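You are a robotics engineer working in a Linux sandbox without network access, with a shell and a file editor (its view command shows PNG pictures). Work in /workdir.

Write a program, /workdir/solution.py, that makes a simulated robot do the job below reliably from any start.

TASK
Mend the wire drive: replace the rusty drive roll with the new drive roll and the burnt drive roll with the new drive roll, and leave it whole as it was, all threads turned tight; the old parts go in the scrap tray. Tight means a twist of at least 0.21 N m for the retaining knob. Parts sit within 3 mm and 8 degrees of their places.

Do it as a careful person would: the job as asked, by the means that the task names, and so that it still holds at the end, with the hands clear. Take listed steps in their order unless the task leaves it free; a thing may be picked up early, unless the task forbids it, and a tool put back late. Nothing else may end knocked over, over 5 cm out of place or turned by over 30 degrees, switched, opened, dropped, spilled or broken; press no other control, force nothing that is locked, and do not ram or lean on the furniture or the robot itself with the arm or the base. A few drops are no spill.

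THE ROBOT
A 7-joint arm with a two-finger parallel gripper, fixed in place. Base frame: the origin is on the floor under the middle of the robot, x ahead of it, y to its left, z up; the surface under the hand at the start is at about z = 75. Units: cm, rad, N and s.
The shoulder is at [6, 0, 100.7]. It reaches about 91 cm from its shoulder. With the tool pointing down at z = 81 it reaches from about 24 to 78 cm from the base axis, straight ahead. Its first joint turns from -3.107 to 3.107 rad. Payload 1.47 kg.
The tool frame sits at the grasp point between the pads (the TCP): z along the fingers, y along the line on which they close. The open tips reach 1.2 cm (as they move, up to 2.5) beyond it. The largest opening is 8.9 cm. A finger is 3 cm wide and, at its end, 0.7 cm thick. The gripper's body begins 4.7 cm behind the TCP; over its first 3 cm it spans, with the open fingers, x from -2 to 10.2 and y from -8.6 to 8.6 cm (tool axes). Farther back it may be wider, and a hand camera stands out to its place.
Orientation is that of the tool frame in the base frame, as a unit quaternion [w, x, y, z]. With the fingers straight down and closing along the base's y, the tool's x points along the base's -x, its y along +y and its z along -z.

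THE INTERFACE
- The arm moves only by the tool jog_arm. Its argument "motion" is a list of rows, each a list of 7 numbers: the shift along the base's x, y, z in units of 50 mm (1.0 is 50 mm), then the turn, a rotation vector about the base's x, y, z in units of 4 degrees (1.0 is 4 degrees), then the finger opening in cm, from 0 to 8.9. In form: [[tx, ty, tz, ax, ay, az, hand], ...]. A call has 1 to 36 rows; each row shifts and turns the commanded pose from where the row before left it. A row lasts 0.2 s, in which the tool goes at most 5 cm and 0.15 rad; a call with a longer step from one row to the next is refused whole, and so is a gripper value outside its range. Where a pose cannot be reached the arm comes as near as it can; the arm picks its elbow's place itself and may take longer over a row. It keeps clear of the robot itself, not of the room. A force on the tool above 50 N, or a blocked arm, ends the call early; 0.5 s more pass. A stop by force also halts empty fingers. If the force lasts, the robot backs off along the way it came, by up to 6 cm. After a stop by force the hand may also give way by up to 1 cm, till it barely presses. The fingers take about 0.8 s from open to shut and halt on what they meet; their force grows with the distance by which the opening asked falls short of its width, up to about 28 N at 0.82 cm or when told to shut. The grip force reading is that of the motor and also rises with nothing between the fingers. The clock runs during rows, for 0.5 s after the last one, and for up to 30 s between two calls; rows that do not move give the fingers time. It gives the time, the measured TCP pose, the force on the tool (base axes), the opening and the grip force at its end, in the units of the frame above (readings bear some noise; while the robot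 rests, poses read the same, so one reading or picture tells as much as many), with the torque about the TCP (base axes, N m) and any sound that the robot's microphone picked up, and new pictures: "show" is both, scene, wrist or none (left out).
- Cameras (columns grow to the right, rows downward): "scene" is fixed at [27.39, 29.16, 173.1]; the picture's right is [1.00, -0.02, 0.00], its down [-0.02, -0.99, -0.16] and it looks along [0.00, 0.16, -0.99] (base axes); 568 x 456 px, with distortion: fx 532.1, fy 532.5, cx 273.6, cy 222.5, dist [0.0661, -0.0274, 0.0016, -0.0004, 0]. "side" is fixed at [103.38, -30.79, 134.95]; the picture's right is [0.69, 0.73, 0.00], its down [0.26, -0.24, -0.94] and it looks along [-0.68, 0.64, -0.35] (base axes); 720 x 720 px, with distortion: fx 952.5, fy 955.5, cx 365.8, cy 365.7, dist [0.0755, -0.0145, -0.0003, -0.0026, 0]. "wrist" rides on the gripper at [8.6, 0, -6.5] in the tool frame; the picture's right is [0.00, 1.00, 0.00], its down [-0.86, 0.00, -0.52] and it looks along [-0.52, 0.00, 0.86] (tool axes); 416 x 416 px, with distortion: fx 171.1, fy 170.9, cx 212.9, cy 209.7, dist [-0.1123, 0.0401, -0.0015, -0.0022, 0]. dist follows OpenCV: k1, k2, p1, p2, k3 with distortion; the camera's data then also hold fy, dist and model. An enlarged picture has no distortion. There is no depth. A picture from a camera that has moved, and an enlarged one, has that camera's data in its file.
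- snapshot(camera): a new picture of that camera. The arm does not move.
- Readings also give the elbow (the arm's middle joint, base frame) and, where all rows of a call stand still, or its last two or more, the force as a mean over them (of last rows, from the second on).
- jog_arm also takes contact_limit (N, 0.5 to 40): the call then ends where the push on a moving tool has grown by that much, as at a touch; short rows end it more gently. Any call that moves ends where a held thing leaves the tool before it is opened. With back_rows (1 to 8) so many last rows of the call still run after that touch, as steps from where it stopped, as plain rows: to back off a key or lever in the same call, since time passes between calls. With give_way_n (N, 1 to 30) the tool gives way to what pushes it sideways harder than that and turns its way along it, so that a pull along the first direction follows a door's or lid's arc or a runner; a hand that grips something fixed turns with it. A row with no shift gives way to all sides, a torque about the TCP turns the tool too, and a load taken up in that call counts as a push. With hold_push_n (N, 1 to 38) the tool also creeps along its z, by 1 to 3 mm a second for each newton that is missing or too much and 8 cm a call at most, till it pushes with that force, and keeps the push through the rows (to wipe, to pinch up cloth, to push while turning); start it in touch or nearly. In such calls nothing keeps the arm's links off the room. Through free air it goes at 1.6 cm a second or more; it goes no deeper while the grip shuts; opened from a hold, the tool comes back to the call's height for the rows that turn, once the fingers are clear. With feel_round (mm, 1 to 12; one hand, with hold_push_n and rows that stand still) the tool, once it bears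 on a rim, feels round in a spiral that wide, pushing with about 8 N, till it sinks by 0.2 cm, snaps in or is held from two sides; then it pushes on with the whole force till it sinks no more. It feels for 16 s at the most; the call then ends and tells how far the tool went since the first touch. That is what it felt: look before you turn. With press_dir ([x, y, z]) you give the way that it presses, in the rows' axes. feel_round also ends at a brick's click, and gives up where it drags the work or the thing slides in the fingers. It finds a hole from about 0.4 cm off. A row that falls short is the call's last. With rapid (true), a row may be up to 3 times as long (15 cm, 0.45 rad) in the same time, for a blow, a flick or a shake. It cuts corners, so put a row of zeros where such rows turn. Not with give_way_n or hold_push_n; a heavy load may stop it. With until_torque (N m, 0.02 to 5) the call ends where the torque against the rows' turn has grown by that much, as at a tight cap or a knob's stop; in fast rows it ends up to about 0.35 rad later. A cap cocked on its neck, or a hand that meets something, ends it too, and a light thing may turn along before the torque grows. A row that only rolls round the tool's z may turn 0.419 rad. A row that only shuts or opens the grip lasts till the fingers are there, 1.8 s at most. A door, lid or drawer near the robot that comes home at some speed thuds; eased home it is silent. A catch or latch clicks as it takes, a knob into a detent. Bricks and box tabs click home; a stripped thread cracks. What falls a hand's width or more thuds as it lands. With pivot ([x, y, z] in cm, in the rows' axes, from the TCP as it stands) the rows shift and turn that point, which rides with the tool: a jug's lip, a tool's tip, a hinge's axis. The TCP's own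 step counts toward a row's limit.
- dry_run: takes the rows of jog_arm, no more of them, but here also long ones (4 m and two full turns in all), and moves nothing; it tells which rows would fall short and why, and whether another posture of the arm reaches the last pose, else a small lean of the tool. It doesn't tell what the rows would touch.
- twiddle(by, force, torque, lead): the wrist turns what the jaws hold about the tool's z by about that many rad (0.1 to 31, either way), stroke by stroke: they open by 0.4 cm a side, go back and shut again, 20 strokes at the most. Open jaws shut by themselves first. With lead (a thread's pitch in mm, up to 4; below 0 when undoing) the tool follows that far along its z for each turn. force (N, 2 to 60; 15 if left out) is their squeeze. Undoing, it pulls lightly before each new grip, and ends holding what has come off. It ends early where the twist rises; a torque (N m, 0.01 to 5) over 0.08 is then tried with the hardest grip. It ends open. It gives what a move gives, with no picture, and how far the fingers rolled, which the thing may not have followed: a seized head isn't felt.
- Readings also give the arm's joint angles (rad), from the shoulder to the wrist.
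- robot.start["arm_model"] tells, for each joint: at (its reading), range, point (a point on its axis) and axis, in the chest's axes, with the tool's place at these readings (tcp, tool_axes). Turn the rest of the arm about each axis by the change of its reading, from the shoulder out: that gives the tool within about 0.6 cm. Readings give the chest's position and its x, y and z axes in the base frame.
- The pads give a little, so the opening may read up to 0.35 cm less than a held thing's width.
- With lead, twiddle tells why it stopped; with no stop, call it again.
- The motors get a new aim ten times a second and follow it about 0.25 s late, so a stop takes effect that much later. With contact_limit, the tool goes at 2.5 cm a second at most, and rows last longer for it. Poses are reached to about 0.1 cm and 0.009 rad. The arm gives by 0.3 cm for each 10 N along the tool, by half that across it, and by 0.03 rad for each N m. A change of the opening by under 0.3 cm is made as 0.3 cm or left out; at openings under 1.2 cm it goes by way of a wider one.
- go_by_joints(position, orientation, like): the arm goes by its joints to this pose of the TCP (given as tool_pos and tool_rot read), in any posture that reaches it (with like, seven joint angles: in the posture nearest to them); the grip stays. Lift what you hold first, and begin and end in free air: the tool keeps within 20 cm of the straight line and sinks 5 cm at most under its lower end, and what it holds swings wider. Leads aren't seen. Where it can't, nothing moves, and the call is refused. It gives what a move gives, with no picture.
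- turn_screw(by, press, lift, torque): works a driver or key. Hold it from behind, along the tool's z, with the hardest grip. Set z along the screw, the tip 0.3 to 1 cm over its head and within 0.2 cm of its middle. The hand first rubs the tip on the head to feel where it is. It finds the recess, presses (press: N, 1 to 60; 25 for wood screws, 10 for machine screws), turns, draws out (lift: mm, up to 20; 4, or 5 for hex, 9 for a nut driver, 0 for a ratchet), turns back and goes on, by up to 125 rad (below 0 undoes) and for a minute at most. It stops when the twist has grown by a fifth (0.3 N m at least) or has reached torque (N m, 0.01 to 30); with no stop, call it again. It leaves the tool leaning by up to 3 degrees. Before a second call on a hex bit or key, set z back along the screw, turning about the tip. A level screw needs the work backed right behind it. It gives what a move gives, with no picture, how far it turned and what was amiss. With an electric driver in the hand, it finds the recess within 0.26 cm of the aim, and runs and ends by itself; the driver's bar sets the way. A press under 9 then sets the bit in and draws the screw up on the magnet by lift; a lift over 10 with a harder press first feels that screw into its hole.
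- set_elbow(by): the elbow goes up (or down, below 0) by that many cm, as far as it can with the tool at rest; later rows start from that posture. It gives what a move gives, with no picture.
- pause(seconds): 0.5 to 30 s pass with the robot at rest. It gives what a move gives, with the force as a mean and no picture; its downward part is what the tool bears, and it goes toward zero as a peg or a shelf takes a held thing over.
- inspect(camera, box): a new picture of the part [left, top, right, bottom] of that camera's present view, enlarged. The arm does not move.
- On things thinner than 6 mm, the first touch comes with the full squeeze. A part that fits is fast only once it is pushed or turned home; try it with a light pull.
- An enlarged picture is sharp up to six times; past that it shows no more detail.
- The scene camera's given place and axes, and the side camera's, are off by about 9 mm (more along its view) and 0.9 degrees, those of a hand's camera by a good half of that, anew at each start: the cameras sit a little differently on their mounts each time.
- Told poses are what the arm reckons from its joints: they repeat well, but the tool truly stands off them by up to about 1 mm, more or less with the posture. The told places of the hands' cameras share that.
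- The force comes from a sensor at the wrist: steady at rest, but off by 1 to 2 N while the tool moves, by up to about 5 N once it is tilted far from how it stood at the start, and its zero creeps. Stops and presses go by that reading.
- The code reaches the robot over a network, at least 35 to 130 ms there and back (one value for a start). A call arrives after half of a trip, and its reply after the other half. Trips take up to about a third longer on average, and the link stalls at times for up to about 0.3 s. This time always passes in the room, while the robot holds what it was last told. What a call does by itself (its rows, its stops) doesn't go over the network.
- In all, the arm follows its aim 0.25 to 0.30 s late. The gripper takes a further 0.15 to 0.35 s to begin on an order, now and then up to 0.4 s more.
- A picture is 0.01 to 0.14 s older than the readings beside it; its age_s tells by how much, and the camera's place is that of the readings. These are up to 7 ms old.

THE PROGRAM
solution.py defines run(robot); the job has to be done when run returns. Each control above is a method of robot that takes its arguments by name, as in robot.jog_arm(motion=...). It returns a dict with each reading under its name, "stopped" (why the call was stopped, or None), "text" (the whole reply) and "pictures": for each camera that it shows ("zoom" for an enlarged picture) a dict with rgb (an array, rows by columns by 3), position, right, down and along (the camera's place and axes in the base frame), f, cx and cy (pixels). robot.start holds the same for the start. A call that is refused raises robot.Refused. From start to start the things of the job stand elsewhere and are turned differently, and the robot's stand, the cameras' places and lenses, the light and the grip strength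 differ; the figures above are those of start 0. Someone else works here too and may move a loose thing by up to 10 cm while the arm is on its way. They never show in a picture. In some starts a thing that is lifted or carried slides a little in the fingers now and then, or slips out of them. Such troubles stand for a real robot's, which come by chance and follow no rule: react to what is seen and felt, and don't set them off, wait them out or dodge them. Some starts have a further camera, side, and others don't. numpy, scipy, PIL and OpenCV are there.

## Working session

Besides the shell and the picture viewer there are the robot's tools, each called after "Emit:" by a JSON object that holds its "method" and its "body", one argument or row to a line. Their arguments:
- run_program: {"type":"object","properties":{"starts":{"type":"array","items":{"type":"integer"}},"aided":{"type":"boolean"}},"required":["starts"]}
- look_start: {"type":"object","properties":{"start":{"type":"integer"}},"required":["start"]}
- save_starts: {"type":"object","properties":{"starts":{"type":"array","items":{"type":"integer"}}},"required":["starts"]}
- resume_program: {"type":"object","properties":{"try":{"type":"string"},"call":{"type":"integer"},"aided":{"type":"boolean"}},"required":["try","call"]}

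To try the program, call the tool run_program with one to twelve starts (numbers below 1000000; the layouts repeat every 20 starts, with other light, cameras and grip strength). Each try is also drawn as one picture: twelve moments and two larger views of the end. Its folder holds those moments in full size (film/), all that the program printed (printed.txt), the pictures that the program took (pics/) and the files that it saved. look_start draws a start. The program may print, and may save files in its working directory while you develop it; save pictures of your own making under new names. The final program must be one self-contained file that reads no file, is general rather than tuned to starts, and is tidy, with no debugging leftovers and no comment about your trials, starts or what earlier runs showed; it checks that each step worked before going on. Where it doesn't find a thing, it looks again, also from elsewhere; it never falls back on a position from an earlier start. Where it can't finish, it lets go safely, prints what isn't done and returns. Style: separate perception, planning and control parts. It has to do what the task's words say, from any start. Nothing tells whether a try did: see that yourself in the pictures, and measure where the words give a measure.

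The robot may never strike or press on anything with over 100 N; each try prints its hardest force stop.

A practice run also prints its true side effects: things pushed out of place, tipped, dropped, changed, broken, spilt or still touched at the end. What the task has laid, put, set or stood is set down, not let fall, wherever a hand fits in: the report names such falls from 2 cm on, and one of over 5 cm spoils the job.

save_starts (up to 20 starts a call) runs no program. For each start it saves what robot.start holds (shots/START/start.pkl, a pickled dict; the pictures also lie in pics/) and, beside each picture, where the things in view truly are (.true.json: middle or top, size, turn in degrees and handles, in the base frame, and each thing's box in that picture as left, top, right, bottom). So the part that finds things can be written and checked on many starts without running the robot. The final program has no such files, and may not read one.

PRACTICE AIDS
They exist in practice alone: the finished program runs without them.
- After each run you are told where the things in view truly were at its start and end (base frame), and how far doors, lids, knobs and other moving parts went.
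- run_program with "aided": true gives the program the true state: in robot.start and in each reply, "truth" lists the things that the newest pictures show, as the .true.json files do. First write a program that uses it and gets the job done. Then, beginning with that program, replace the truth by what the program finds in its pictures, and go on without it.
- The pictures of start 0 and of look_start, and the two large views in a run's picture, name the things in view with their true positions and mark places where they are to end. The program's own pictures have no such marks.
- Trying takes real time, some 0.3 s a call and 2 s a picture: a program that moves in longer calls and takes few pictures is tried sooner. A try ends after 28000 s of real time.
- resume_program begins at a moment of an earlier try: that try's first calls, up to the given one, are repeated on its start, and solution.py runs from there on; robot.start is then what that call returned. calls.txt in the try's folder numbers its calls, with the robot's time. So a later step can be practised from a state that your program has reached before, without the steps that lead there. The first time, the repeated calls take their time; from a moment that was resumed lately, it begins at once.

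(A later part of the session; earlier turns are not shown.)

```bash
    tools = [goal @ Pose.level((0, 0, 0), step) @ held.inverse() for step in steps]
    tools = [tool for tool in tools if abs(wrist_roll(tool)) < WRIST_ROLL]
    return max(tools, key=lambda tool: clearance(tool, kind.width + 0.5, points)
               - 0.2 * abs(wrap(tool.yaw - goal.yaw - np.pi / 2)))


def standing_on(kind, held, point, yaw):
    """The tool pose that stands a held part on a point, as level as fingers and reach allow."""
    rim = held(circle((0, 0, 0), kind.solids[-1].radius, 24).points)
    upright = Pose.hanging(point, yaw).R
    levelling = rotvec_of(swing(upright @ held.axis, UP))
    for share in np.linspace(1, 0, 6):
        axes = turn(share * levelling) @ upright
        if (fingertips(kind) @ axes[2]).min() > (rim @ axes[2]).min() + 0.1:
            break
    axes = leaned_into_reach(Pose(point - axes @ held.p + 1.5 * UP, axes), point).R
    return Pose(point - np.r_[(axes @ held.p)[:2], (rim @ axes[2]).min()], axes)


def plan_setting_down(kind, held, point, points, near_yaw):
    """The tool pose that sets a held part down with the most room round the fingers."""
    tools = [standing_on(kind, held, point, yaw) for yaw in YAWS[::2]]
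    tools = [tool for tool in tools if abs(wrist_roll(tool)) < WRIST_ROLL]
    return max(tools, key=lambda tool: clearance(tool, kind.width + 1.0, points)
               - 0.1 * abs(wrap(tool.yaw - near_yaw)))


def tray_rim(tray):
    x, y = TRAY_SIZE / 2 - TRAY_WALL
    return tray(polygon(rectangle((-x, x), (-y, y), TRAY_RIM), 0.3).points)


def tray_spots(tray, taken):
    """Places on the tray's floor for a roll, the freest first."""
    spots = tray([(0, y, TRAY_FLOOR) for y in (-2.9, 2.9, -4.2, 4.2, 0)])

    def merit(index):
        gaps = [np.linalg.norm((spots[index] - other)[:2]) for other in taken]
        return min(gaps + [5.5]) - 0.3 * (index > 1) + 0.01 * np.linalg.norm(spots[index] - SHOULDER)

    return [spots[index] for index in sorted(range(len(spots)), key=merit, reverse=True)]
E
cat > src/f_control.py <<'E'


# ----------------------------------------------------------------------------------------------
# Control
# ----------------------------------------------------------------------------------------------

class Trouble(Exception):
    """A step did not work."""


class Slipped(Trouble):
    """A held part has left the fingers."""


class Part:
    """A loose part: its pose where last known, and its pose in the tool frame while it is held."""

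    def __init__(self, kind, state="", pose=None):
        self.kind, self.state, self.pose, self.held = kind, state, pose, None
        self.name = f"{state} {kind.name}".strip()


class Arm:
    """Moves the tool and the fingers, and checks that they did as they were told."""

    ROWS = 36
    TOUCH = 3.0
    STILL = (np.zeros(3), np.zeros(3))

    def __init__(self, robot):
        self.robot, self.load = robot, None
        self.read(robot.start)
        self.opening = min(self.width, FULL_OPENING)

    def read(self, reply):
        w, x, y, z = reply["tool_rot"]
        self.pose = Pose(reply["tool_pos"], Rotation.from_quat([x, y, z, w]).as_matrix())
        self.width, self.roll = reply["gripper_width"], -reply["joint angles"][6]
        self.moment = np.array(reply["moment"])
        self.stopped = reply.get("stopped") or ""

    def jog(self, steps, **options):
        """Run steps, each a shift and a rotation vector."""
        rows = [[float(v) for v in (*shift / 5, *rotvec / (4 * DEG), self.opening)]
                for shift, rotvec in steps]
        for first in range(0, len(rows), self.ROWS):
            before = self.pose
            self.read(self.robot.jog_arm(motion=rows[first:first + self.ROWS], **options))
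            self.check_load(before)
            if self.stopped:
                break

    def check_load(self, before):
        load = self.load
        if load:
            load.pose = self.pose @ load.held
            if self.width < load.kind.width - 0.6 or "left" in self.stopped:
                self.load = None
                raise Slipped(f"the {load.name} slipped out of the fingers")

    def is_at(self, goal, shift=0.4, angle=2 * DEG):
        return (np.linalg.norm(goal.p - self.pose.p) < shift
                and np.linalg.norm(rotvec_of(goal.R @ self.pose.R.T)) < angle)

    def steps_to(self, goals, shift_step):
        poses, roll = [self.pose], self.roll
        for goal in goals:
            poses += path(poses[-1], goal, roll, shift_step, 0.13)[1:]
            roll = wrist_roll(goal)
        return [(b.p - a.p, rotvec_of(b.R @ a.R.T)) for a, b in zip(poses, poses[1:])]

    def move(self, *goals, shift_step=2.5):
        """Go through free air."""
        for goal in goals:
            if self.is_at(goal, 0.02, 0.1 * DEG):
                continue
            self.jog(self.steps_to([goal], shift_step))
            if not self.stopped and not self.is_at(goal):
                self.jog(self.steps_to([goal], shift_step))
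            if not self.is_at(goal, 0.8, 4 * DEG):
                raise Trouble(f"the arm did not get to its pose ({self.stopped or 'out of reach'})")

    def settle(self, goal):
        """Go through free air, as exactly as the arm can."""
        for _ in range(4):
            if not self.is_at(goal, 0.04, 0.3 * DEG):
                self.move(goal, shift_step=1.0)

    def probe(self, shift, shift_step=0.1, limit=TOUCH):
        """Go on by a shift until the tool touches something. Tells whether it did."""
        count = int(np.linalg.norm(shift) / shift_step) + 1
        self.jog([(shift / count, np.zeros(3))] * count, contact_limit=limit)
        return bool(self.stopped)

    def feel_in(self, push):
        """Feel round for the way down, and press the held part in."""
        self.jog([self.STILL] * 10, hold_push_n=push, feel_round=3, press_dir=[0, 0, -1])

    def press(self, push):
        self.jog([self.STILL] * 6, hold_push_n=push, press_dir=[0, 0, -1])

    def set_opening(self, opening):
        self.load, self.opening = None, min(opening, FULL_OPENING)
        self.jog([self.STILL] * 2)

    def take(self, part):
        """Shut the fingers on a part."""
        self.set_opening(0.0)
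        if abs(self.width - part.kind.width) > 0.35:
            self.set_opening(max(self.width, part.kind.width) + 0.9)
            raise Trouble(f"the fingers missed the {part.name}")
        self.carry(part)

    def carry(self, part):
        self.load, self.opening, part.held = part, 0.0, self.pose.inverse() @ part.pose

    def twiddle(self, **options):
        self.load = None
        self.read(self.robot.twiddle(force=30, **options))
        self.opening = min(self.width, FULL_OPENING)
        return self.stopped

    def bears_twist(self, twist):
        """Whether what the open fingers stand round holds against a clockwise twist."""
        opening, start, zero = self.opening, self.pose, self.moment[2]
        self.set_opening(0.0)
        felt = 0.0
        for _ in range(12):
            self.jog([(np.zeros(3), -0.5 * DEG * UP)] + [self.STILL] * 2)
            felt = self.moment[2] - zero
            if felt >= twist:
                break
        self.set_opening(opening)
        self.move(start)
        return felt >= twist
E
cat > src/g_job.py <<'E'


# ----------------------------------------------------------------------------------------------
# The job
# ----------------------------------------------------------------------------------------------

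class Station:
    """The robot at the bench: it finds the things, and picks parts up and sets them down."""

    def __init__(self, robot):
        self.arm = Arm(robot)
        self.eyes = Eyes(robot, self.arm)
        self.bench = self.tray = None
        self.scene_error = np.zeros(3)
        self.white = np.ones(3)
        self.loose = []

    def travel(self, goal):
        self.arm.move(*self.bench.route(self.arm.pose, goal))

    def back_off(self):
        """Draw the hand straight out of wherever it is, up to the travelling height."""
        tool = self.arm.pose
        rise = self.bench.travel_z - tool.p[2]
        if rise > 0.3:
            out = tool.shifted(-min(rise, 3.0) * tool.axis)
            self.arm.move(leaned_into_reach(out), shift_step=0.8)
            self.arm.move(leaned_into_reach(Pose([*out.p[:2], self.bench.travel_z], out.R)))

    def lookouts(self):
        """Move the arm to one place after another, so that the cameras see past it."""
        yield
        tool = self.arm.pose
        self.arm.move(leaned_into_reach(Pose([*tool.p[:2], max(tool.p[2], 97.0)], tool.R)))
        for swing_by in (0, -30, 30, -60, 60):
            yaw = bearing(tool.p) + swing_by * DEG
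            self.arm.move(Pose.hanging(SHOULDER + 34 * heading(yaw) + 6 * UP, yaw))
            yield

    # Finding the drive and the tray

    def find_drive(self):
        for _ in self.lookouts():
            for camera, least in ((self.eyes.overview, 0.5), (self.eyes.wide, 0.55)):
                score, guess = spot_drive(camera())
                if score < least:
                    continue
                self.arm.move(Bench(guess).looking_at(guess.p, height=15.0))
                view = self.eyes.close_up(guess([0, 1, 0]), 14)
                drive, share = fit_drive(view, guess, UNKNOWN, reach=4.5)
                if share > 0.5:
                    return drive, guess
        raise Trouble("the wire drive was not found")

    def survey(self):
        """Find the drive, and use it to learn where the hand's camera sits."""
        drive, guess = self.find_drive()
        self.bench, sightings = Bench(drive), []
        for tool in list(self.bench.calibration_poses()):
            self.arm.move(tool)
            view = self.eyes.close_up(drive([0, 1, 0]), 10.5)
            seen, share = fit_drive(view, drive, UNKNOWN, reach=3.0)
            if share > 0.6:
                sightings.append((view, view.camera.inverse() @ seen))
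        if len(sightings) < 4:
            raise Trouble("the wire drive could not be measured")
        mount, drive = calibrate(sightings, self.eyes.mount, drive)
        views = [view for view, _ in sightings]
        if min(support([view], DRIVE.gears, drive, 0.06) for view in views) < 0.5:
            raise Trouble("the views of the wire drive do not agree")
        self.eyes.mount, self.bench = mount, Bench(drive)
        self.scene_error = (drive.p - guess.p) * [1, 1, 0]
        self.white = colour_on(views, drive @ Pose([0, -1.2, 0]), 0.9, 0.0)
        return views

    def sees_drive(self):
        """Bring the drive's pose up to date from where the hand is."""
        drive = self.bench.drive
        view = self.eyes.close_up(drive([0, 1, 0]), 8.5)
        for reach in (0.0, 2.5):
            seen, share = fit_drive(view, drive, reach=reach)
            if share > 0.6:
                self.bench.drive = seen
                return True
        return False

    def look_at_drive(self):
        self.travel(self.bench.looking_at(self.bench.drive.p, height=10.0, ahead=2.0))
        if not self.sees_drive():
            drive, _ = self.find_drive()
            self.bench.drive = Pose([*drive.p[:2], self.bench.drive.p[2]],
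                                    Pose.level(drive.p, drive.yaw).R)
            self.travel(self.bench.looking_at(drive.p, height=10.0, ahead=2.0))
            if not self.sees_drive():
                raise Trouble("the wire drive was lost from sight")

    def sees_tray(self):
        score, tray = spot_tray(self.eyes.wide(), self.bench.floor_z)
        if score > 0.7:
            self.tray = tray
        return score > 0.7

    def look_at_tray(self):
        if self.tray:
            self.travel(self.bench.looking_at(self.tray.p, height=17.0))
            if self.sees_tray():
                return
        for _ in self.lookouts():
            score, guess = spot_tray(self.eyes.overview(), self.bench.floor_z)
            if score > 0.4 and self.bench.allows(guess.p):
                self.travel(self.bench.looking_at(guess.p + self.scene_error, height=17.0))
            if self.sees_tray():
                return
        raise Trouble("the scrap tray was not found")

    def in_tray(self, point):
        local = self.tray.inverse()(point)
        return (np.abs(local[:2]) < TRAY_SIZE / 2 - 1.2).all() and local[2] < TRAY_RIM

    # Finding loose parts

    def is_mounted(self, point):
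        return any(np.linalg.norm((self.bench.on_shaft(x).p - point)[:2]) < 1.5
                   for x in self.shafts_in_use)

    def likely_places(self, part):
        """Points near which a part may lie, the likeliest first."""
        bench, kind = self.bench, part.kind
        level = bench.floor_z + kind.height
        if part.pose:
            yield np.r_[part.pose.p[:2], min(kind.top(part.pose)[2], level)]
        for view_from in ([None] + [(x, y) for y in (-6, 6) for x in (-18, 0, 18)] + [None]):
            if view_from:
                centre = np.r_[bench.first_seen([*view_from, 0])[:2], level]
                self.travel(bench.looking_at(centre, height=17.0))
                spots = spot_rounds(self.eyes.close_up(centre, 14), kind, centre, 14)
            else:
                spots = spot_rounds(self.eyes.overview(), kind, np.r_[bench.drive.p[:2], level], 38, 9)
                spots = [(score, point + self.scene_error) for score, point in spots]
            for score, point in spots:
                on_drive = (np.abs(bench.drive.inverse()(point)[:2] - [0, 1.2]) < [10, 6.5]).all()
                if score > 0.5 and bench.allows(point) and not on_drive:
                    yield point

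    def recognise(self, part, top):
        """The pose of a part of the wanted kind and state whose top is near a point, if any."""
        view = self.eyes.close_up(top, 3.5)
        if part.kind is KNOB:
            guess = Pose(top - KNOB.height * UP)
            guess = guess.shifted(Edges(view, KNOB.rough, guess).best_shift(1.0))
            pose, share = fit_part([view], KNOB, guess, RESTING)
        else:
            pose, share = fit_roll_at(view, top)
            if roll_state(colour_on([view], pose, 1.55, ROLL.height) / self.white) != part.state:
                return None
        return pose if share > part.kind.sure and not self.is_mounted(pose.p) else None

    def find(self, part):
        bench, kind = self.bench, part.kind
        for place in self.likely_places(part):
            self.travel(bench.looking_at(place))
            view = self.eyes.close_up(place, 9)
            for z in (place[2], bench.drive.p[2] + DECK_Z + kind.height):
                for score, top in spot_rounds(view, kind, np.r_[place[:2], z], 8, count=2):
                    part.pose = score > 0.4 and self.recognise(part, top)
                    if part.pose:
                        return
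        part.pose = None
        raise Trouble(f"the {part.name} was not found")

    # Picking up and setting down

    def surroundings(self, part):
        """Points on whatever stands round a part, from four views."""
        middle = part.kind.middle(part.pose)
        centre = self.bench.looking_at(middle, height=15.0)
        views = []
        for shift in [(0, 0, 0), (0, 4, 0), (-4, 0, 0), (0, -4, 0)]:
            self.travel(leaned_into_reach(centre @ Pose(shift)))
            views.append(self.eyes.close_up(middle + 3 * UP, 12))
        lowest = middle[2] - part.kind.height / 2
        points = raised_points(views, lowest, self.bench.travel_z - 2)
        own = distance_to(part.kind.solids, part.pose.inverse()(points)) < 0.5
        return points[~own]

    def known_obstacles(self, part, shaft=None):
        points = [other.kind.cover(other.pose) for other in self.loose
                  if other is not part and other.pose]
        if self.tray:
            points.append(tray_rim(self.tray))
        return np.vstack([self.bench.obstacles(shaft), *points])

    def pick(self, part, points):
        """Take a part that lies loose, and lift it."""
        kind = part.kind
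        yaw, follow, room = plan_grasp(kind, part.pose, points, keyed=part.state == "new")
        if room < 0:
            raise Trouble(f"the hand has no room at the {part.name}")
        grasp = grasp_of(kind, part.pose, yaw, follow)
        self.arm.opening = kind.width + 1.0
        self.travel(leaned_into_reach(grasp.shifted(-grasp.axis * (self.bench.travel_z - grasp.p[2]))))
        self.arm.move(grasp.shifted(-4 * grasp.axis))
        seen, share = fit_part([self.eyes.close_up(kind.middle(part.pose), 3.4)], kind, part.pose,
                               np.r_[0.5, 0.5, 0.1, RESTING[3:]])
        if share < kind.sure or np.linalg.norm(seen.p - part.pose.p) > 0.8:
            raise Trouble(f"the {part.name} is no longer where it was")
        part.pose = seen
        self.close_in(grasp_of(kind, seen, yaw, follow), kind)
        self.arm.take(part)
        self.back_off()

    def close_in(self, grasp, kind):
        """Bring the open fingers down beside a part."""
        depth = kind.height - kind.tip_height + 0.6
        self.arm.settle(grasp.shifted(-depth * grasp.axis))
        self.arm.probe(grasp.p - self.arm.pose.p, shift_step=0.15)
        if not self.arm.is_at(grasp, 0.35):
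            raise Trouble(f"the fingers met something beside the {kind.name}")

    def measure_grip(self, part):
        kind = part.kind
        view = self.eyes.close_up(self.arm.pose(kind.middle(part.held)), 3.0, past_load=False)
        held, share = fit_held(view, kind, part.held)
        if share > 0.35:
            part.held = held
        return share > 0.35

    def lower(self, part, tool):
        """Set the held part down at a tool pose; tells whether it came to stand that low."""
        self.arm.move(tool.shifted(2.5 * UP))
        self.arm.probe(-1.7 * UP, shift_step=0.25) or self.arm.probe(-2.0 * UP)
        if self.arm.pose.p[2] > tool.p[2] + 0.6:
            return False
        self.arm.set_opening(part.kind.width + 0.7)
        part.pose = Pose.level([*part.pose.p[:2], (tool @ part.held).p[2]], part.pose.yaw)
        return True

    def park(self, part, side):
        """Stand the held part on a front corner of the deck."""
        def plan():
            return plan_setting_down(part.kind, part.held, self.bench.on_deck(side).p,
                                     self.known_obstacles(part), self.bench.facing)

        self.travel(plan().shifted(5.5 * UP))
        if not self.sees_drive():
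            self.look_at_drive()
        self.measure_grip(part)
        tool = plan()
        self.travel(tool.shifted(5.5 * UP))
        if not self.lower(part, tool):
            raise Trouble(f"the {part.name} could not be set down on the deck")
        part.pose.p[2] = self.bench.on_deck(side).p[2]
        self.back_off()


class Job(Station):
    """The steps of the repair, each tried until it has been seen to work."""

    TRIES = 6

    def __init__(self, robot):
        super().__init__(robot)
        self.shafts_in_use = [-SHAFT_X, SHAFT_X]
        self.left = ["replacing the rusty drive roll", "replacing the burnt drive roll"]

    def persist(self, step, *arguments):
        for attempt in range(self.TRIES):
            try:
                return step(*arguments)
            except Trouble as trouble:
                print(f"{trouble}; " + ("trying again" if attempt < self.TRIES - 1 else "giving up"))
                if attempt == self.TRIES - 1:
                    raise
                if self.bench:
                    self.recover()

    def recover(self):
        if not self.arm.load and self.arm.opening < 1:
            self.arm.set_opening(ROLL.width + 1.0)
        self.back_off()

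    def run(self):
        views = self.persist(self.survey)

        def rustiness(x):
            knob = [Cylinder((0, 0), KNOB.radius, (ROLL.height + 1.4, ROLL.height + KNOB.height))]
            red, _, blue = colour_on(views, self.bench.on_shaft(x), 1.7, ROLL.height, knob)
            return red / blue

        self.persist(self.look_at_tray)
        for x, state in zip(sorted(self.shafts_in_use, key=rustiness, reverse=True),
                            ("rusty", "burnt")):
            self.replace_roll(x, state)
            self.left.pop(0)
        self.clear_hand()

    def replace_roll(self, x, state):
        knob, old, new = Part(KNOB), Part(ROLL, state), Part(ROLL, "new")
        self.loose += [knob, old]
        self.persist(self.take_off_knob, knob, x)
        self.persist(self.scrap_roll, old, x)
        self.persist(self.mount_roll, new, x)
        self.persist(self.mount_knob, knob, x)
        self.loose.remove(knob)
        self.shafts_in_use.append(x)

    def go_to_shaft(self, kind, x, z):
        """Bring the open fingers down beside a part that sits on a shaft."""
        self.look_at_drive()
        self.arm.opening = kind.width + 0.9
        grasp = grasp_of(kind, self.bench.on_shaft(x, z), self.bench.facing)
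        self.travel(grasp.shifted(3.5 * UP))
        if not self.sees_drive():
            raise Trouble("the wire drive was lost from sight")
        self.close_in(grasp_of(kind, self.bench.on_shaft(x, z), self.bench.facing), kind)

    def knob_height(self, x):
        """How high the knob stands on a shaft, or None if it is not there."""
        self.look_at_drive()
        view = self.eyes.close_up(self.bench.on_shaft(x, 3.2).p, 3.5)
        spread = np.r_[0.03, 0.03, 0.5, 1 * DEG, 1 * DEG, 1 * DEG]
        pose, share = max((fit_part([view], KNOB, self.bench.on_shaft(x, z), spread, (0.15, 0.1))
                           for z in np.arange(ROLL.height, STUD_TOP + 0.2, 0.3)),
                          key=lambda result: result[1])
        return pose.p[2] - self.bench.drive.p[2] if share > KNOB.sure else None

    def unscrew(self, knob, x, z):
        self.go_to_shaft(KNOB, x, z)
        knob.pose = self.bench.on_shaft(x, z)
        held = self.arm.pose.inverse() @ knob.pose
        for _ in range(5):
            if self.arm.twiddle(by=-20, lead=-THREAD_PITCH_MM):
                break
        if "come off" not in self.arm.stopped:
            raise Trouble(f"the retaining knob did not come off ({self.arm.stopped})")
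        knob.pose = self.arm.pose @ held
        self.arm.carry(knob)
        if self.arm.probe(1.2 * UP, limit=4.0):
            self.arm.set_opening(KNOB.width + 0.9)
            raise Trouble("the retaining knob still hangs on its thread")

    def take_off_knob(self, knob, x):
        if not self.arm.load:
            z = self.knob_height(x)
            if z is not None or knob.pose is None:
                self.unscrew(knob, x, z or ROLL.height)
            else:
                self.fetch(knob, x)
        if x in self.shafts_in_use:
            self.shafts_in_use.remove(x)
        self.back_off()
        self.park(knob, -x)

    def fetch(self, part, shaft):
        self.find(part)
        self.pick(part, np.vstack([self.known_obstacles(part, shaft), self.surroundings(part)]))

    def roll_on_shaft(self, x):
        """The pose, in the shaft's frame, of the roll that is on it, or None."""
        self.look_at_drive()
        shaft = self.bench.on_shaft(x)
        view = self.eyes.close_up(shaft([0, 0, 1]), 3.5)
        pose, share = max((fit_part([view], ROLL, shaft.shifted(z * UP), RESTING, (0.2, 0.1))
                           for z in (0.0, 0.6, 1.2)), key=lambda result: result[1])
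        pose = shaft.inverse() @ pose
        return pose if share > ROLL.sure and np.linalg.norm(pose.p[:2]) < 1 else None

    def scrap_roll(self, old, x):
        if not self.arm.load:
            seat = self.roll_on_shaft(x) if old.pose else Pose()
            if seat:
                self.go_to_shaft(ROLL, x, seat.p[2])
                old.pose = self.bench.on_shaft(x, seat.p[2])
                self.arm.take(old)
                if self.arm.probe((STUD_TOP + 0.5) * UP, shift_step=0.15, limit=12.0):
                    self.arm.set_opening(ROLL.width + 0.7)
                    raise Trouble(f"the {old.name} sticks on its shaft")
            else:
                self.look_at_tray()
                self.find(old)
                if self.in_tray(ROLL.middle(old.pose)):
                    return
                self.fetch(old, x)
        self.look_at_tray()
        self.measure_grip(old)
        taken = [part.pose.p for part in self.loose if part is not old and part.pose]
        for spot in tray_spots(self.tray, taken):
            tool = plan_setting_down(ROLL, old.held, spot, self.known_obstacles(old),
                                     self.bench.facing)
            self.travel(leaned_into_reach(tool.shifted(7 * UP)))
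            if self.lower(old, tool):
                self.back_off()
                return
            self.back_off()
        raise Trouble(f"the {old.name} could not be set down in the tray")

    def line_up(self, part, x, z, gap):
        """Hold a part straight over its place on a shaft, with a gap under it."""
        def plan():
            return plan_mounting(part.kind, part.held, self.bench.on_shaft(x, z),
                                 self.known_obstacles(part, x))

        self.travel(plan().shifted((gap + 1.5) * UP))
        if not self.sees_drive():
            self.look_at_drive()
        if not self.measure_grip(part) or not grip_is_fit(part.kind, part.held):
            self.park(part, x if part.kind is ROLL else -x)
            raise Trouble(f"the {part.name} needs a new grip")
        self.travel(plan().shifted(gap * UP))
        self.measure_grip(part)
        self.sees_drive()
        self.arm.settle(plan().shifted(gap * UP))

    def height_of(self, part):
        return part.pose.p[2] - self.bench.drive.p[2]

    def mount_roll(self, new, x):
        if not self.arm.load:
            seat = new.pose and self.roll_on_shaft(x)
            if seat and is_seated(seat):
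                return
            if seat:
                new.pose = self.bench.on_shaft(x) @ seat
                self.pick(new, self.known_obstacles(new, x))
            else:
                self.fetch(new, x)
        self.line_up(new, x, 0.0, STUD_TOP + 0.5)
        self.arm.probe(-(STUD_TOP + 0.9) * UP)
        if self.height_of(new) > 0.25:
            self.arm.feel_in(8)
        if self.height_of(new) > 0.3:
            raise Trouble("the new drive roll did not go down on its shaft")
        self.arm.press(10)
        self.arm.set_opening(ROLL.width + 0.5)
        self.back_off()
        seat = self.roll_on_shaft(x)
        if not (seat and is_seated(seat)):
            raise Trouble("the new drive roll does not sit on its shaft")

    def start_thread(self, knob, x):
        """Bring the knob down on its stud until the thread can take it."""
        self.line_up(knob, x, THREAD_START, STUD_TOP - THREAD_START + 0.5)
        self.arm.probe(-1.5 * UP, shift_step=0.06)
        if self.height_of(knob) > THREAD_START + 0.2:
            self.arm.feel_in(8)
        if abs(self.height_of(knob) - THREAD_START) > 0.3:
            raise Trouble("the retaining knob did not find its stud")

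    def mount_knob(self, knob, x):
        z = None if self.arm.load else self.knob_height(x)
        if z is not None:
            self.go_to_shaft(KNOB, x, z)
        else:
            if not self.arm.load:
                self.find(knob)
                self.pick(knob, self.known_obstacles(knob))
            self.start_thread(knob, x)
        for _ in range(5):
            if self.arm.twiddle(by=20, lead=THREAD_PITCH_MM, torque=1.4 * TIGHT_TWIST):
                break
        if "torque" not in self.arm.stopped or not self.arm.bears_twist(1.15 * TIGHT_TWIST):
            raise Trouble(f"the retaining knob did not come tight ({self.arm.stopped})")
        self.back_off()
        z = self.knob_height(x)
        if z is None or abs(z - ROLL.height) > 0.2:
            raise Trouble("the retaining knob does not sit on its roll")

    def clear_hand(self):
        self.back_off()
        self.travel(self.bench.looking_at(self.bench.drive.p, height=17.0, ahead=8.0))

    def let_go(self):
        """Put down whatever is in the hand, and draw the hand away."""
        if self.arm.load:
            self.back_off()
            self.park(self.arm.load, SHAFT_X)
        self.clear_hand()


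def is_seated(seat):
    return np.linalg.norm(seat.p) < 0.2 and seat.tilt < 4 * DEG


def run(robot):
    job = Job(robot)
    try:
        job.run()
    except (Trouble, robot.Refused) as trouble:
        print(f"Stopped: {trouble}. Not done: {', '.join(job.left)}.")
        if job.bench:
            job.let_go()
E
cat > dev/hook.py <<'E'


# ---- development hook (not part of the final program)
import pickle as _pickle, time as _time, traceback as _tb
_state = {"n": 0, "job": None, "clock": 0}
def _P(p):
    if not p: return "None"
    return "[%.2f %.2f %.2f y%.1f t%.1f]" % (*p.p, p.yaw / DEG, p.tilt / DEG)
def _log(*a): print("%6.1f" % _state["clock"], *a)
_read = Arm.read
def _r(self, reply):
    _read(self, reply); _state["clock"] = reply["clock"]
    _log("   arm", _P(self.pose), "w", self.width, "F", reply["wrist_force"], "Mz", reply["moment"][2], "j7", reply["joint angles"][6], self.stopped[:110])
Arm.read = _r
_hv = Eyes.hand_view
def _h(self, picture, past_load=True):
    v = _hv(self, picture, past_load); _state["n"] += 1; v.n = _state["n"]
    pic = dict(picture); pic["rgb"] = cv2.imencode(".png", picture["rgb"])[1]
    ld = self.arm.load
    _pickle.dump({"pic": pic, "mount": (self.mount.p, self.mount.R), "tool": (self.arm.pose.p, self.arm.pose.R), "w": self.arm.width,
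                  "held": ld and (ld.kind.name, ld.held.p, ld.held.R), "past": past_load,
                  "drive": _state["job"].bench and (_state["job"].bench.drive.p, _state["job"].bench.drive.R)}, open("v%03d.pkl" % v.n, "wb"))
    return v
Eyes.hand_view = _h
def _wrapf(name, show):
    f = globals()[name]
    def g(*a, **k):
        _state["depth"] = _state.get("depth", 0) + 1; t = _time.process_time()
        try: r = f(*a, **k)
        finally: _state["depth"] -= 1
        if _state["depth"] == 0: _log("  ", name, "v%d" % _state["n"], show(r, a), "%.1fs" % (_time.process_time() - t))
        return r
    globals()[name] = g
for _n in ("fit_drive", "fit_part", "fit_roll_at", "fit_held"): _wrapf(_n, lambda r, a: _P(r[0]) + " %.2f" % r[1])
for _n in ("spot_drive", "spot_tray"): _wrapf(_n, lambda r, a: _P(r[1]) + " %.2f" % r[0])
_wrapf("spot_rounds", lambda r, a: " ".join("%.2f@(%.1f,%.1f,%.1f)" % (s, *p) for s, p in r))
_wrapf("calibrate", lambda r, a: str(r[0].p.round(2)) + _P(r[1]))
_wrapf("plan_grasp", lambda r, a: "yaw %.0f follow %.1f room %.2f" % (r[0] / DEG, r[1], r[2]))
_wrapf("raised_points", lambda r, a: len(r))
_wrapf("roll_state", lambda r, a: r + str((a[0] / a[0].mean()).round(2)))
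def _wrapm(cls, name):
    f = getattr(cls, name)
    def g(self, *a, **k):
        _log(">", name, *[getattr(x, "name", x if isinstance(x, (float, str)) else "") for x in a])
        return f(self, *a, **k)
    setattr(cls, name, g)
for _n in ("survey", "find", "pick", "park", "look_at_tray", "lower"): _wrapm(Station, _n)
for _n in ("take_off_knob", "scrap_roll", "mount_roll", "mount_knob", "line_up"): _wrapm(Job, _n)
_init = Job.__init__
def _i(self, robot): _state["job"] = self; _init(self, robot)
Job.__init__ = _i
_run = run
def run(robot):
    import io, contextlib
    buf = io.StringIO()
    try:
        with contextlib.redirect_stdout(buf): _run(robot)
    except Exception: buf.write(_tb.format_exc())
    open("log.txt", "w").write(buf.getvalue())
    print("\n".join(l for l in buf.getvalue().split("\n") if not l[:7].strip().replace(".", "").isdigit())[-1500:], "clock", _state["clock"])
E
cat > build.sh <<'E'
#!/bin/bash
cd /workdir
cat src/[a-z]*.py > solution.py
[ "$1" = final ] || cat dev/hook.py >> solution.py
python3 -c "import ast;ast.parse(open('/workdir/solution.py').read())" && wc -l solution.py
E
chmod +x build.sh && ./build.sh
```

```text
1705 solution.py
```

Emit:
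{"method": "run_program", "body": {
  "starts": [0]
}}

```text
start 0: the program ran to its end; ended at 1127 s after 354 calls; force stops 0; side effects: none; picture: runs/013_start0/film.png
truly, at the start (base frame, cm): new drive roll middle [11.8, 41.4, 74.7], turned 65.0 degrees; new drive roll middle [11.7, 60.4, 75.7], turned 58.0 degrees; retaining knob middle [22.3, 52.3, 83.6], turned 0.0 degrees; retaining knob middle [30.7, 52.3, 83.6], turned 0.0 degrees; rusty drive roll middle [22.3, 52.3, 81.5], turned 0.0 degrees; burnt drive roll middle [30.7, 52.3, 81.5], turned 0.0 degrees; scrap tray top [44.1, 56.0, 75.4], turned 0.0 degrees; red valve knob middle [0.2, 48.0, 75.9], turned 0.0 degrees; red float middle [3.3, 53.5, 75.9], turned 0.0 degrees; tube cover middle [2.5, 64.0, 80.1], turned 0.0 degrees; hose tail middle [-0.7, 58.0, 77.5], turned 0.0 degrees; flow tube middle [-4.0, 64.8, 79.2], turned 0.0 degrees; flow meter block middle [-15.0, 53.0, 78.3], turned 0.0 degrees; pressure gauge middle [-15.0, 64.5, 77.5], turned 0.0 degrees; wire drive middle [26.5, 56.5, 79.8], turned 0.0 degrees; sintered filter middle [-21.2, 62.0, 75.9], turned 0.0 degrees
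truly, at the end (base frame, cm): new drive roll middle [22.3, 52.3, 81.5], turned 60.0 degrees; new drive roll middle [30.8, 52.3, 81.5], turned 120.0 degrees; retaining knob middle [22.3, 52.3, 83.6], turned -32.0 degrees; retaining knob middle [30.7, 52.2, 83.6], turned -20.0 degrees; rusty drive roll middle [44.1, 58.9, 76.1], turned 60.0 degrees; burnt drive roll middle [44.1, 53.0, 76.1], turned -60.0 degrees; scrap tray top [44.1, 56.0, 75.4], turned 0.0 degrees; wire drive middle [26.5, 56.5, 79.8], turned 0.0 degrees; scrap tray middle [44.1, 56.0, 76.2], turned 0.0 degrees; red float middle [3.3, 53.5, 75.9], turned 0.0 degrees; red valve knob middle [0.2, 48.0, 75.9], turned 0.0 degrees; tube cover middle [2.5, 64.0, 80.1], turned 0.0 degrees; hose tail middle [-0.7, 58.0, 77.5], turned 0.0 degrees; wire drive leaflet middle [28.5, 79.2, 87.3], turned 0.0 degrees; bracket top middle [59.2, 44.5, 76.3], turned 90.0 degrees; bracket web middle [59.2, 59.0, 78.1], turned 90.0 degrees
 clock 1127.5
```

```bash
cd /workdir; wc -l src/*; grep -v "   arm" runs/013_start0/log.txt | cut -c1-170 | head -150
```

```text
  185 src/a_geometry.py
  180 src/b_models.py
  171 src/c_fit.py
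  272 src/d_find.py
  211 src/e_plan.py
  135 src/f_control.py
  491 src/g_job.py
 1645 total
   0.0 > survey
   0.0    spot_drive v0 [25.26 51.32 80.80 y0.0 t0.0] 0.82 0.2s
   3.6    fit_drive v1 [26.52 53.03 81.19 y-0.2 t0.6] 0.99 0.8s
   5.8    fit_drive v2 [26.50 53.04 81.19 y-0.3 t0.4] 0.99 0.5s
   7.7    fit_drive v3 [26.50 52.84 81.58 y-0.3 t0.6] 0.99 0.6s
  11.9    fit_drive v4 [26.01 52.27 81.48 y-0.3 t0.6] 1.00 0.6s
  13.9    fit_drive v5 [25.81 52.35 81.27 y-0.3 t0.5] 1.00 0.5s
  19.5    fit_drive v6 [27.33 52.52 81.23 y-0.2 t0.3] 0.99 0.5s
  21.4    fit_drive v7 [27.11 52.47 81.48 y-0.3 t0.4] 1.00 0.6s
  21.4    calibrate v7 [0.08 0.58 0.78][26.59 52.29 80.81 y-0.1 t0.2] 0.2s
  21.4 > look_at_tray
  21.4    spot_tray v7 [42.45 55.01 75.01 y2.0 t0.0] 0.90 0.4s
  27.9    spot_tray v8 [44.16 55.96 75.01 y0.0 t0.0] 0.94 0.2s
  27.9 > take_off_knob retaining knob -4.2
  30.9    fit_drive v9 [26.60 52.30 80.79 y-0.1 t0.2] 1.00 0.1s
  30.9    fit_part v10 [22.41 52.31 82.24 y-0.1 t0.2] 0.92 0.0s
  30.9    fit_part v10 [22.41 52.31 82.24 y-0.1 t0.2] 0.92 0.0s
  30.9    fit_part v10 [22.40 52.31 82.68 y-0.1 t0.2] 0.10 0.0s
  30.9    fit_part v10 [22.39 52.31 83.18 y-0.1 t0.5] 0.13 0.0s
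  30.9    fit_part v10 [22.39 52.32 83.31 y-0.1 t0.4] 0.13 0.0s
  30.9    fit_part v10 [22.39 52.30 83.67 y-0.1 t0.2] 0.05 0.0s
  32.2    fit_drive v11 [26.59 52.28 80.79 y-0.1 t0.2] 1.00 0.1s
  34.2    fit_drive v12 [26.55 52.28 80.82 y-0.1 t0.1] 0.99 0.1s
 245.5 > park retaining knob 4.2
 253.9    fit_drive v13 [26.62 52.27 80.80 y-0.2 t0.2] 1.00 0.1s
 253.9    fit_held v14 [0.01 -0.02 3.13 y90.2 t0.7] 0.77 0.1s
 255.2 > lower retaining knob 
 264.3 > scrap_roll rusty drive roll -4.2
 269.4    fit_drive v15 [26.60 52.27 80.80 y-0.1 t0.2] 1.00 0.1s
 271.8    fit_drive v16 [26.60 52.27 80.79 y-0.1 t0.1] 1.00 0.1s
 285.5 > look_at_tray
 289.7    spot_tray v17 [44.17 55.95 74.99 y0.0 t0.0] 0.94 0.2s
 289.7    fit_held v18 [0.33 0.00 2.65 y90.1 t0.2] 0.88 0.2s
 294.6 > lower rusty drive roll 
 304.6 > mount_roll new drive roll -4.2
 304.6 > find new drive roll
 304.6    spot_rounds v18 0.83@(10.6,40.1,76.4) 0.82@(10.1,59.4,76.4) 0.50@(20.2,52.8,76.4) 0.49@(-8.8,48.4,76.4) 0.48@(0.8,62.8,76.4) 0.47@(20.1,56.9,76.4) 0.47@(-4.2,69
 312.2    spot_rounds v19 0.85@(11.9,41.5,76.4) 0.40@(9.3,34.9,76.4) 0.1s
 312.2    fit_roll_at v20 [11.94 41.43 74.07 y4.6 t0.4] 1.00 0.1s
 312.2    roll_state v20 new[1.01 1.01 0.98] 0.0s
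 319.4    raised_points v24 528 1.6s
 319.4 > pick new drive roll 
 319.4    plan_grasp v24 yaw 90 follow 1.0 room 1.05 0.1s
 324.4    fit_part v25 [11.89 41.45 74.02 y4.5 t0.3] 0.93 0.1s
 335.9 > line_up new drive roll -4.2 0.0 3.2
 339.2    fit_drive v26 [26.60 52.30 80.80 y-0.1 t0.1] 1.00 0.1s
 339.2    fit_held v27 [0.42 0.06 2.76 y86.2 t0.2] 0.95 0.1s
 340.4    fit_held v28 [0.41 0.02 2.78 y86.3 t0.2] 0.95 0.2s
 340.4    fit_drive v29 [26.60 52.29 80.81 y-0.2 t0.1] 1.00 0.1s
 377.3    fit_drive v30 [26.60 52.27 80.80 y-0.1 t0.1] 1.00 0.1s
 377.3    fit_part v31 [22.38 52.29 80.82 y-0.1 t0.2] 0.97 0.0s
 377.3    fit_part v31 [22.38 52.29 80.83 y-0.1 t0.2] 0.97 0.0s
 377.3    fit_part v31 [22.15 52.06 82.15 y-10.3 t11.9] 0.18 0.0s
 377.3 > mount_knob retaining knob -4.2
 378.5    fit_drive v32 [26.60 52.28 80.81 y-0.1 t0.2] 1.00 0.1s
 378.5    fit_part v33 [22.40 52.29 82.35 y-0.1 t0.2] 0.07 0.1s
 378.5    fit_part v33 [22.40 52.29 82.36 y-0.1 t0.2] 0.07 0.1s
 378.5    fit_part v33 [22.40 52.29 82.96 y-0.1 t0.2] 0.17 0.1s
 378.5    fit_part v33 [22.40 52.29 83.01 y-0.1 t0.1] 0.18 0.1s
 378.5    fit_part v33 [22.39 52.30 83.29 y-0.1 t0.4] 0.17 0.0s
 378.5    fit_part v33 [22.40 52.29 83.66 y-0.1 t0.1] 0.12 0.1s
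 378.5 > find retaining knob
 381.4    spot_rounds v34 0.51@(34.7,48.6,77.8) 0.45@(35.5,53.3,77.8) 0.1s
 381.4    fit_part v35 [35.18 47.81 75.61 y1.2 t0.8] 0.15 0.1s
 381.4    fit_part v36 [34.98 53.31 74.90 y0.1 t9.7] 0.18 0.1s
 381.4    spot_rounds v36 0.82@(34.7,48.8,82.8) 0.61@(28.9,43.2,82.8) 0.1s
 381.4    fit_part v37 [34.62 48.82 80.11 y0.2 t0.2] 0.77 0.0s
 381.4 > pick retaining knob 
 381.4    plan_grasp v37 yaw 140 follow 1.0 room 1.38 0.1s
 386.5    fit_part v38 [34.58 48.85 80.11 y1.0 t0.4] 0.60 0.1s
 396.5 > line_up retaining knob -4.2 2.15 1.0500000000000003
 400.1    fit_drive v39 [26.61 52.29 80.83 y-0.2 t0.1] 1.00 0.1s
 400.1    fit_held v40 [-0.00 0.01 3.39 y138.4 t1.4] 0.75 0.2s
 401.5    fit_held v41 [-0.02 -0.02 3.33 y135.3 t0.9] 0.77 0.2s
 401.5    fit_drive v42 [26.58 52.27 80.84 y-0.2 t0.1] 1.00 0.1s
 588.0    fit_drive v43 [26.59 52.27 80.82 y-0.0 t0.1] 1.00 0.1s
 588.0    fit_part v44 [22.40 52.28 82.26 y-0.0 t0.4] 0.92 0.0s
 588.0    fit_part v44 [22.40 52.28 82.27 y-0.0 t0.4] 0.93 0.0s
 588.0    fit_part v44 [22.39 52.27 82.63 y-0.0 t0.4] 0.13 0.0s
 588.0    fit_part v44 [22.38 52.27 83.00 y-0.0 t0.4] 0.15 0.0s
 588.0    fit_part v44 [22.37 52.27 83.28 y-0.0 t0.6] 0.13 0.0s
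 588.0    fit_part v44 [22.38 52.27 83.67 y-0.0 t0.2] 0.08 0.0s
 588.0 > take_off_knob retaining knob 4.2
 589.4    fit_drive v45 [26.59 52.26 80.80 y-0.0 t0.1] 1.00 0.1s
 589.4    fit_part v46 [30.77 52.27 82.30 y-0.0 t0.3] 0.90 0.0s
 589.4    fit_part v46 [30.77 52.27 82.30 y-0.0 t0.3] 0.90 0.0s
 589.4    fit_part v46 [30.78 52.26 82.67 y-0.0 t0.8] 0.10 0.0s
 589.4    fit_part v46 [30.79 52.26 83.08 y-0.0 t0.3] 0.10 0.0s
 589.4    fit_part v46 [30.79 52.26 83.30 y-0.0 t0.4] 0.13 0.0s
 589.4    fit_part v46 [30.79 52.26 83.69 y-0.0 t0.2] 0.10 0.0s
 590.7    fit_drive v47 [26.62 52.26 80.79 y-0.0 t0.2] 1.00 0.1s
 592.6    fit_drive v48 [26.61 52.28 80.80 y-0.1 t0.2] 1.00 0.1s
 804.1 > park retaining knob -4.2
 812.3    fit_drive v49 [26.58 52.25 80.82 y-0.1 t0.2] 0.99 0.1s
 812.3    fit_held v50 [0.04 -0.00 3.29 y93.8 t1.5] 0.72 0.8s
 814.1 > lower retaining knob 
 823.9 > scrap_roll burnt drive roll 4.2
 828.8    fit_drive v51 [26.62 52.27 80.83 y-0.0 t0.2] 1.00 0.1s
 831.4    fit_drive v52 [26.60 52.26 80.81 y-0.0 t0.2] 1.00 0.1s
 843.5 > look_at_tray
 847.0    spot_tray v53 [44.08 55.97 75.01 y0.0 t0.0] 0.87 0.2s
 847.0    fit_held v54 [0.38 -0.01 2.77 y90.0 t0.2] 0.96 0.1s
 851.6 > lower burnt drive roll 
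 861.6 > mount_roll new drive roll 4.2
 861.6 > find new drive roll
 861.6    spot_rounds v54 0.82@(10.1,59.4,76.4) 0.50@(29.5,52.9,76.4) 0.49@(-8.8,48.4,76.4) 0.48@(29.7,56.9,76.4) 0.47@(-4.2,69.5,76.4) 0.46@(20.1,56.9,76.4) 0.46@(0.7,62
 868.8    spot_rounds v55 0.85@(11.8,60.5,76.4) 0.31@(4.2,54.2,76.4) 0.1s
 868.8    fit_roll_at v56 [11.77 60.44 75.06 y-1.9 t0.1] 0.99 0.0s
 868.8    roll_state v56 new[1.02 1.   0.98] 0.0s
 875.9    raised_points v60 2370 1.5s
 875.9 > pick new drive roll 
 875.9    plan_grasp v60 yaw 20 follow 1.0 room 1.50 0.2s
 882.9    fit_part v61 [11.77 60.39 74.99 y-2.0 t0.4] 1.00 0.0s
 894.3 > line_up new drive roll 4.2 0.0 3.2
 899.3    fit_drive v62 [26.63 52.29 80.81 y-0.1 t0.2] 1.00 0.1s
 899.3    fit_held v63 [0.22 0.02 2.64 y22.6 t0.0] 0.93 0.1s
 900.5    fit_held v64 [0.18 0.01 2.66 y22.7 t0.3] 0.94 0.1s
 900.5    fit_drive v65 [26.61 52.28 80.82 y-0.1 t0.2] 1.00 0.1s
 921.2    fit_drive v66 [26.63 52.27 80.81 y-0.0 t0.2] 1.00 0.1s
 921.2    fit_part v67 [30.87 52.28 80.86 y-0.1 t0.3] 0.98 0.0s
 921.2    fit_part v67 [30.87 52.28 80.86 y-0.1 t0.3] 0.98 0.0s
 921.2    fit_part v67 [31.00 52.10 82.31 y1.9 t10.2] 0.20 0.0s
 921.2 > mount_knob retaining knob 4.2
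 922.4    fit_drive v68 [26.61 52.26 80.82 y-0.0 t0.2] 1.00 0.1s
 922.4    fit_part v69 [30.80 52.26 82.29 y-0.0 t0.7] 0.12 0.0s
 922.4    fit_part v69 [30.80 52.26 82.47 y-0.0 t0.3] 0.07 0.0s
 922.4    fit_part v69 [30.80 52.26 83.04 y-0.0 t0.4] 0.22 0.0s
 922.4    fit_part v69 [30.81 52.26 83.14 y-0.0 t0.3] 0.18 0.0s
 922.4    fit_part v69 [30.80 52.26 83.36 y-0.0 t0.5] 0.17 0.0s
 922.4    fit_part v69 [30.80 52.27 83.65 y-0.0 t0.2] 0.10 0.0s
 922.4 > find retaining knob
 925.3    spot_rounds v70 0.49@(22.0,47.9,77.8) 0.49@(18.0,47.4,77.8) 0.1s
 925.3    fit_part v71 [22.13 47.95 75.20 y-3.1 t1.5] 0.10 0.0s
 925.3    fit_part v72 [17.92 47.99 74.97 y-2.1 t5.9] 0.18 0.0s
 925.3    spot_rounds v72 0.83@(18.6,48.9,82.8) 0.62@(15.7,43.1,82.8) 0.1s
 925.3    fit_part v73 [18.63 48.90 80.13 y0.3 t0.7] 0.77 0.0s
 925.3 > pick retaining knob 
 925.3    plan_grasp v73 yaw 55 follow 1.0 room 1.50 0.1s
 929.9    fit_part v74 [18.66 48.92 80.13 y1.5 t0.5] 0.93 0.0s
 941.5 > line_up retaining knob 4.2 2.15 1.0500000000000003
 944.9    fit_drive v75 [26.62 52.30 80.80 y-0.0 t0.2] 1.00 0.1s
 944.9    fit_held v76 [0.03 -0.01 3.30 y57.5 t0.3] 0.72 0.8s
 946.6    fit_held v77 [0.03 0.03 3.21 y62.0 t0.5] 0.68 0.8s
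 946.6    fit_drive v78 [26.61 52.25 80.81 y-0.0 t0.2] 1.00 0.1s
1124.5    fit_drive v79 [26.62 52.24 80.80 y-0.2 t0.2] 1.00 0.1s
1124.5    fit_part v80 [30.81 52.23 82.28 y-0.2 t0.4] 0.92 0.0s
1124.5    fit_part v80 [30.81 52.24 82.29 y-0.2 t0.4] 0.92 0.0s
1124.5    fit_part v80 [30.81 52.22 82.65 y-0.2 t1.3] 0.12 0.0s
1124.5    fit_part v80 [30.82 52.23 83.18 y-0.2 t0.2] 0.12 0.0s
1124.5    fit_part v80 [30.82 52.23 83.28 y-0.2 t0.2] 0.13 0.0s
```

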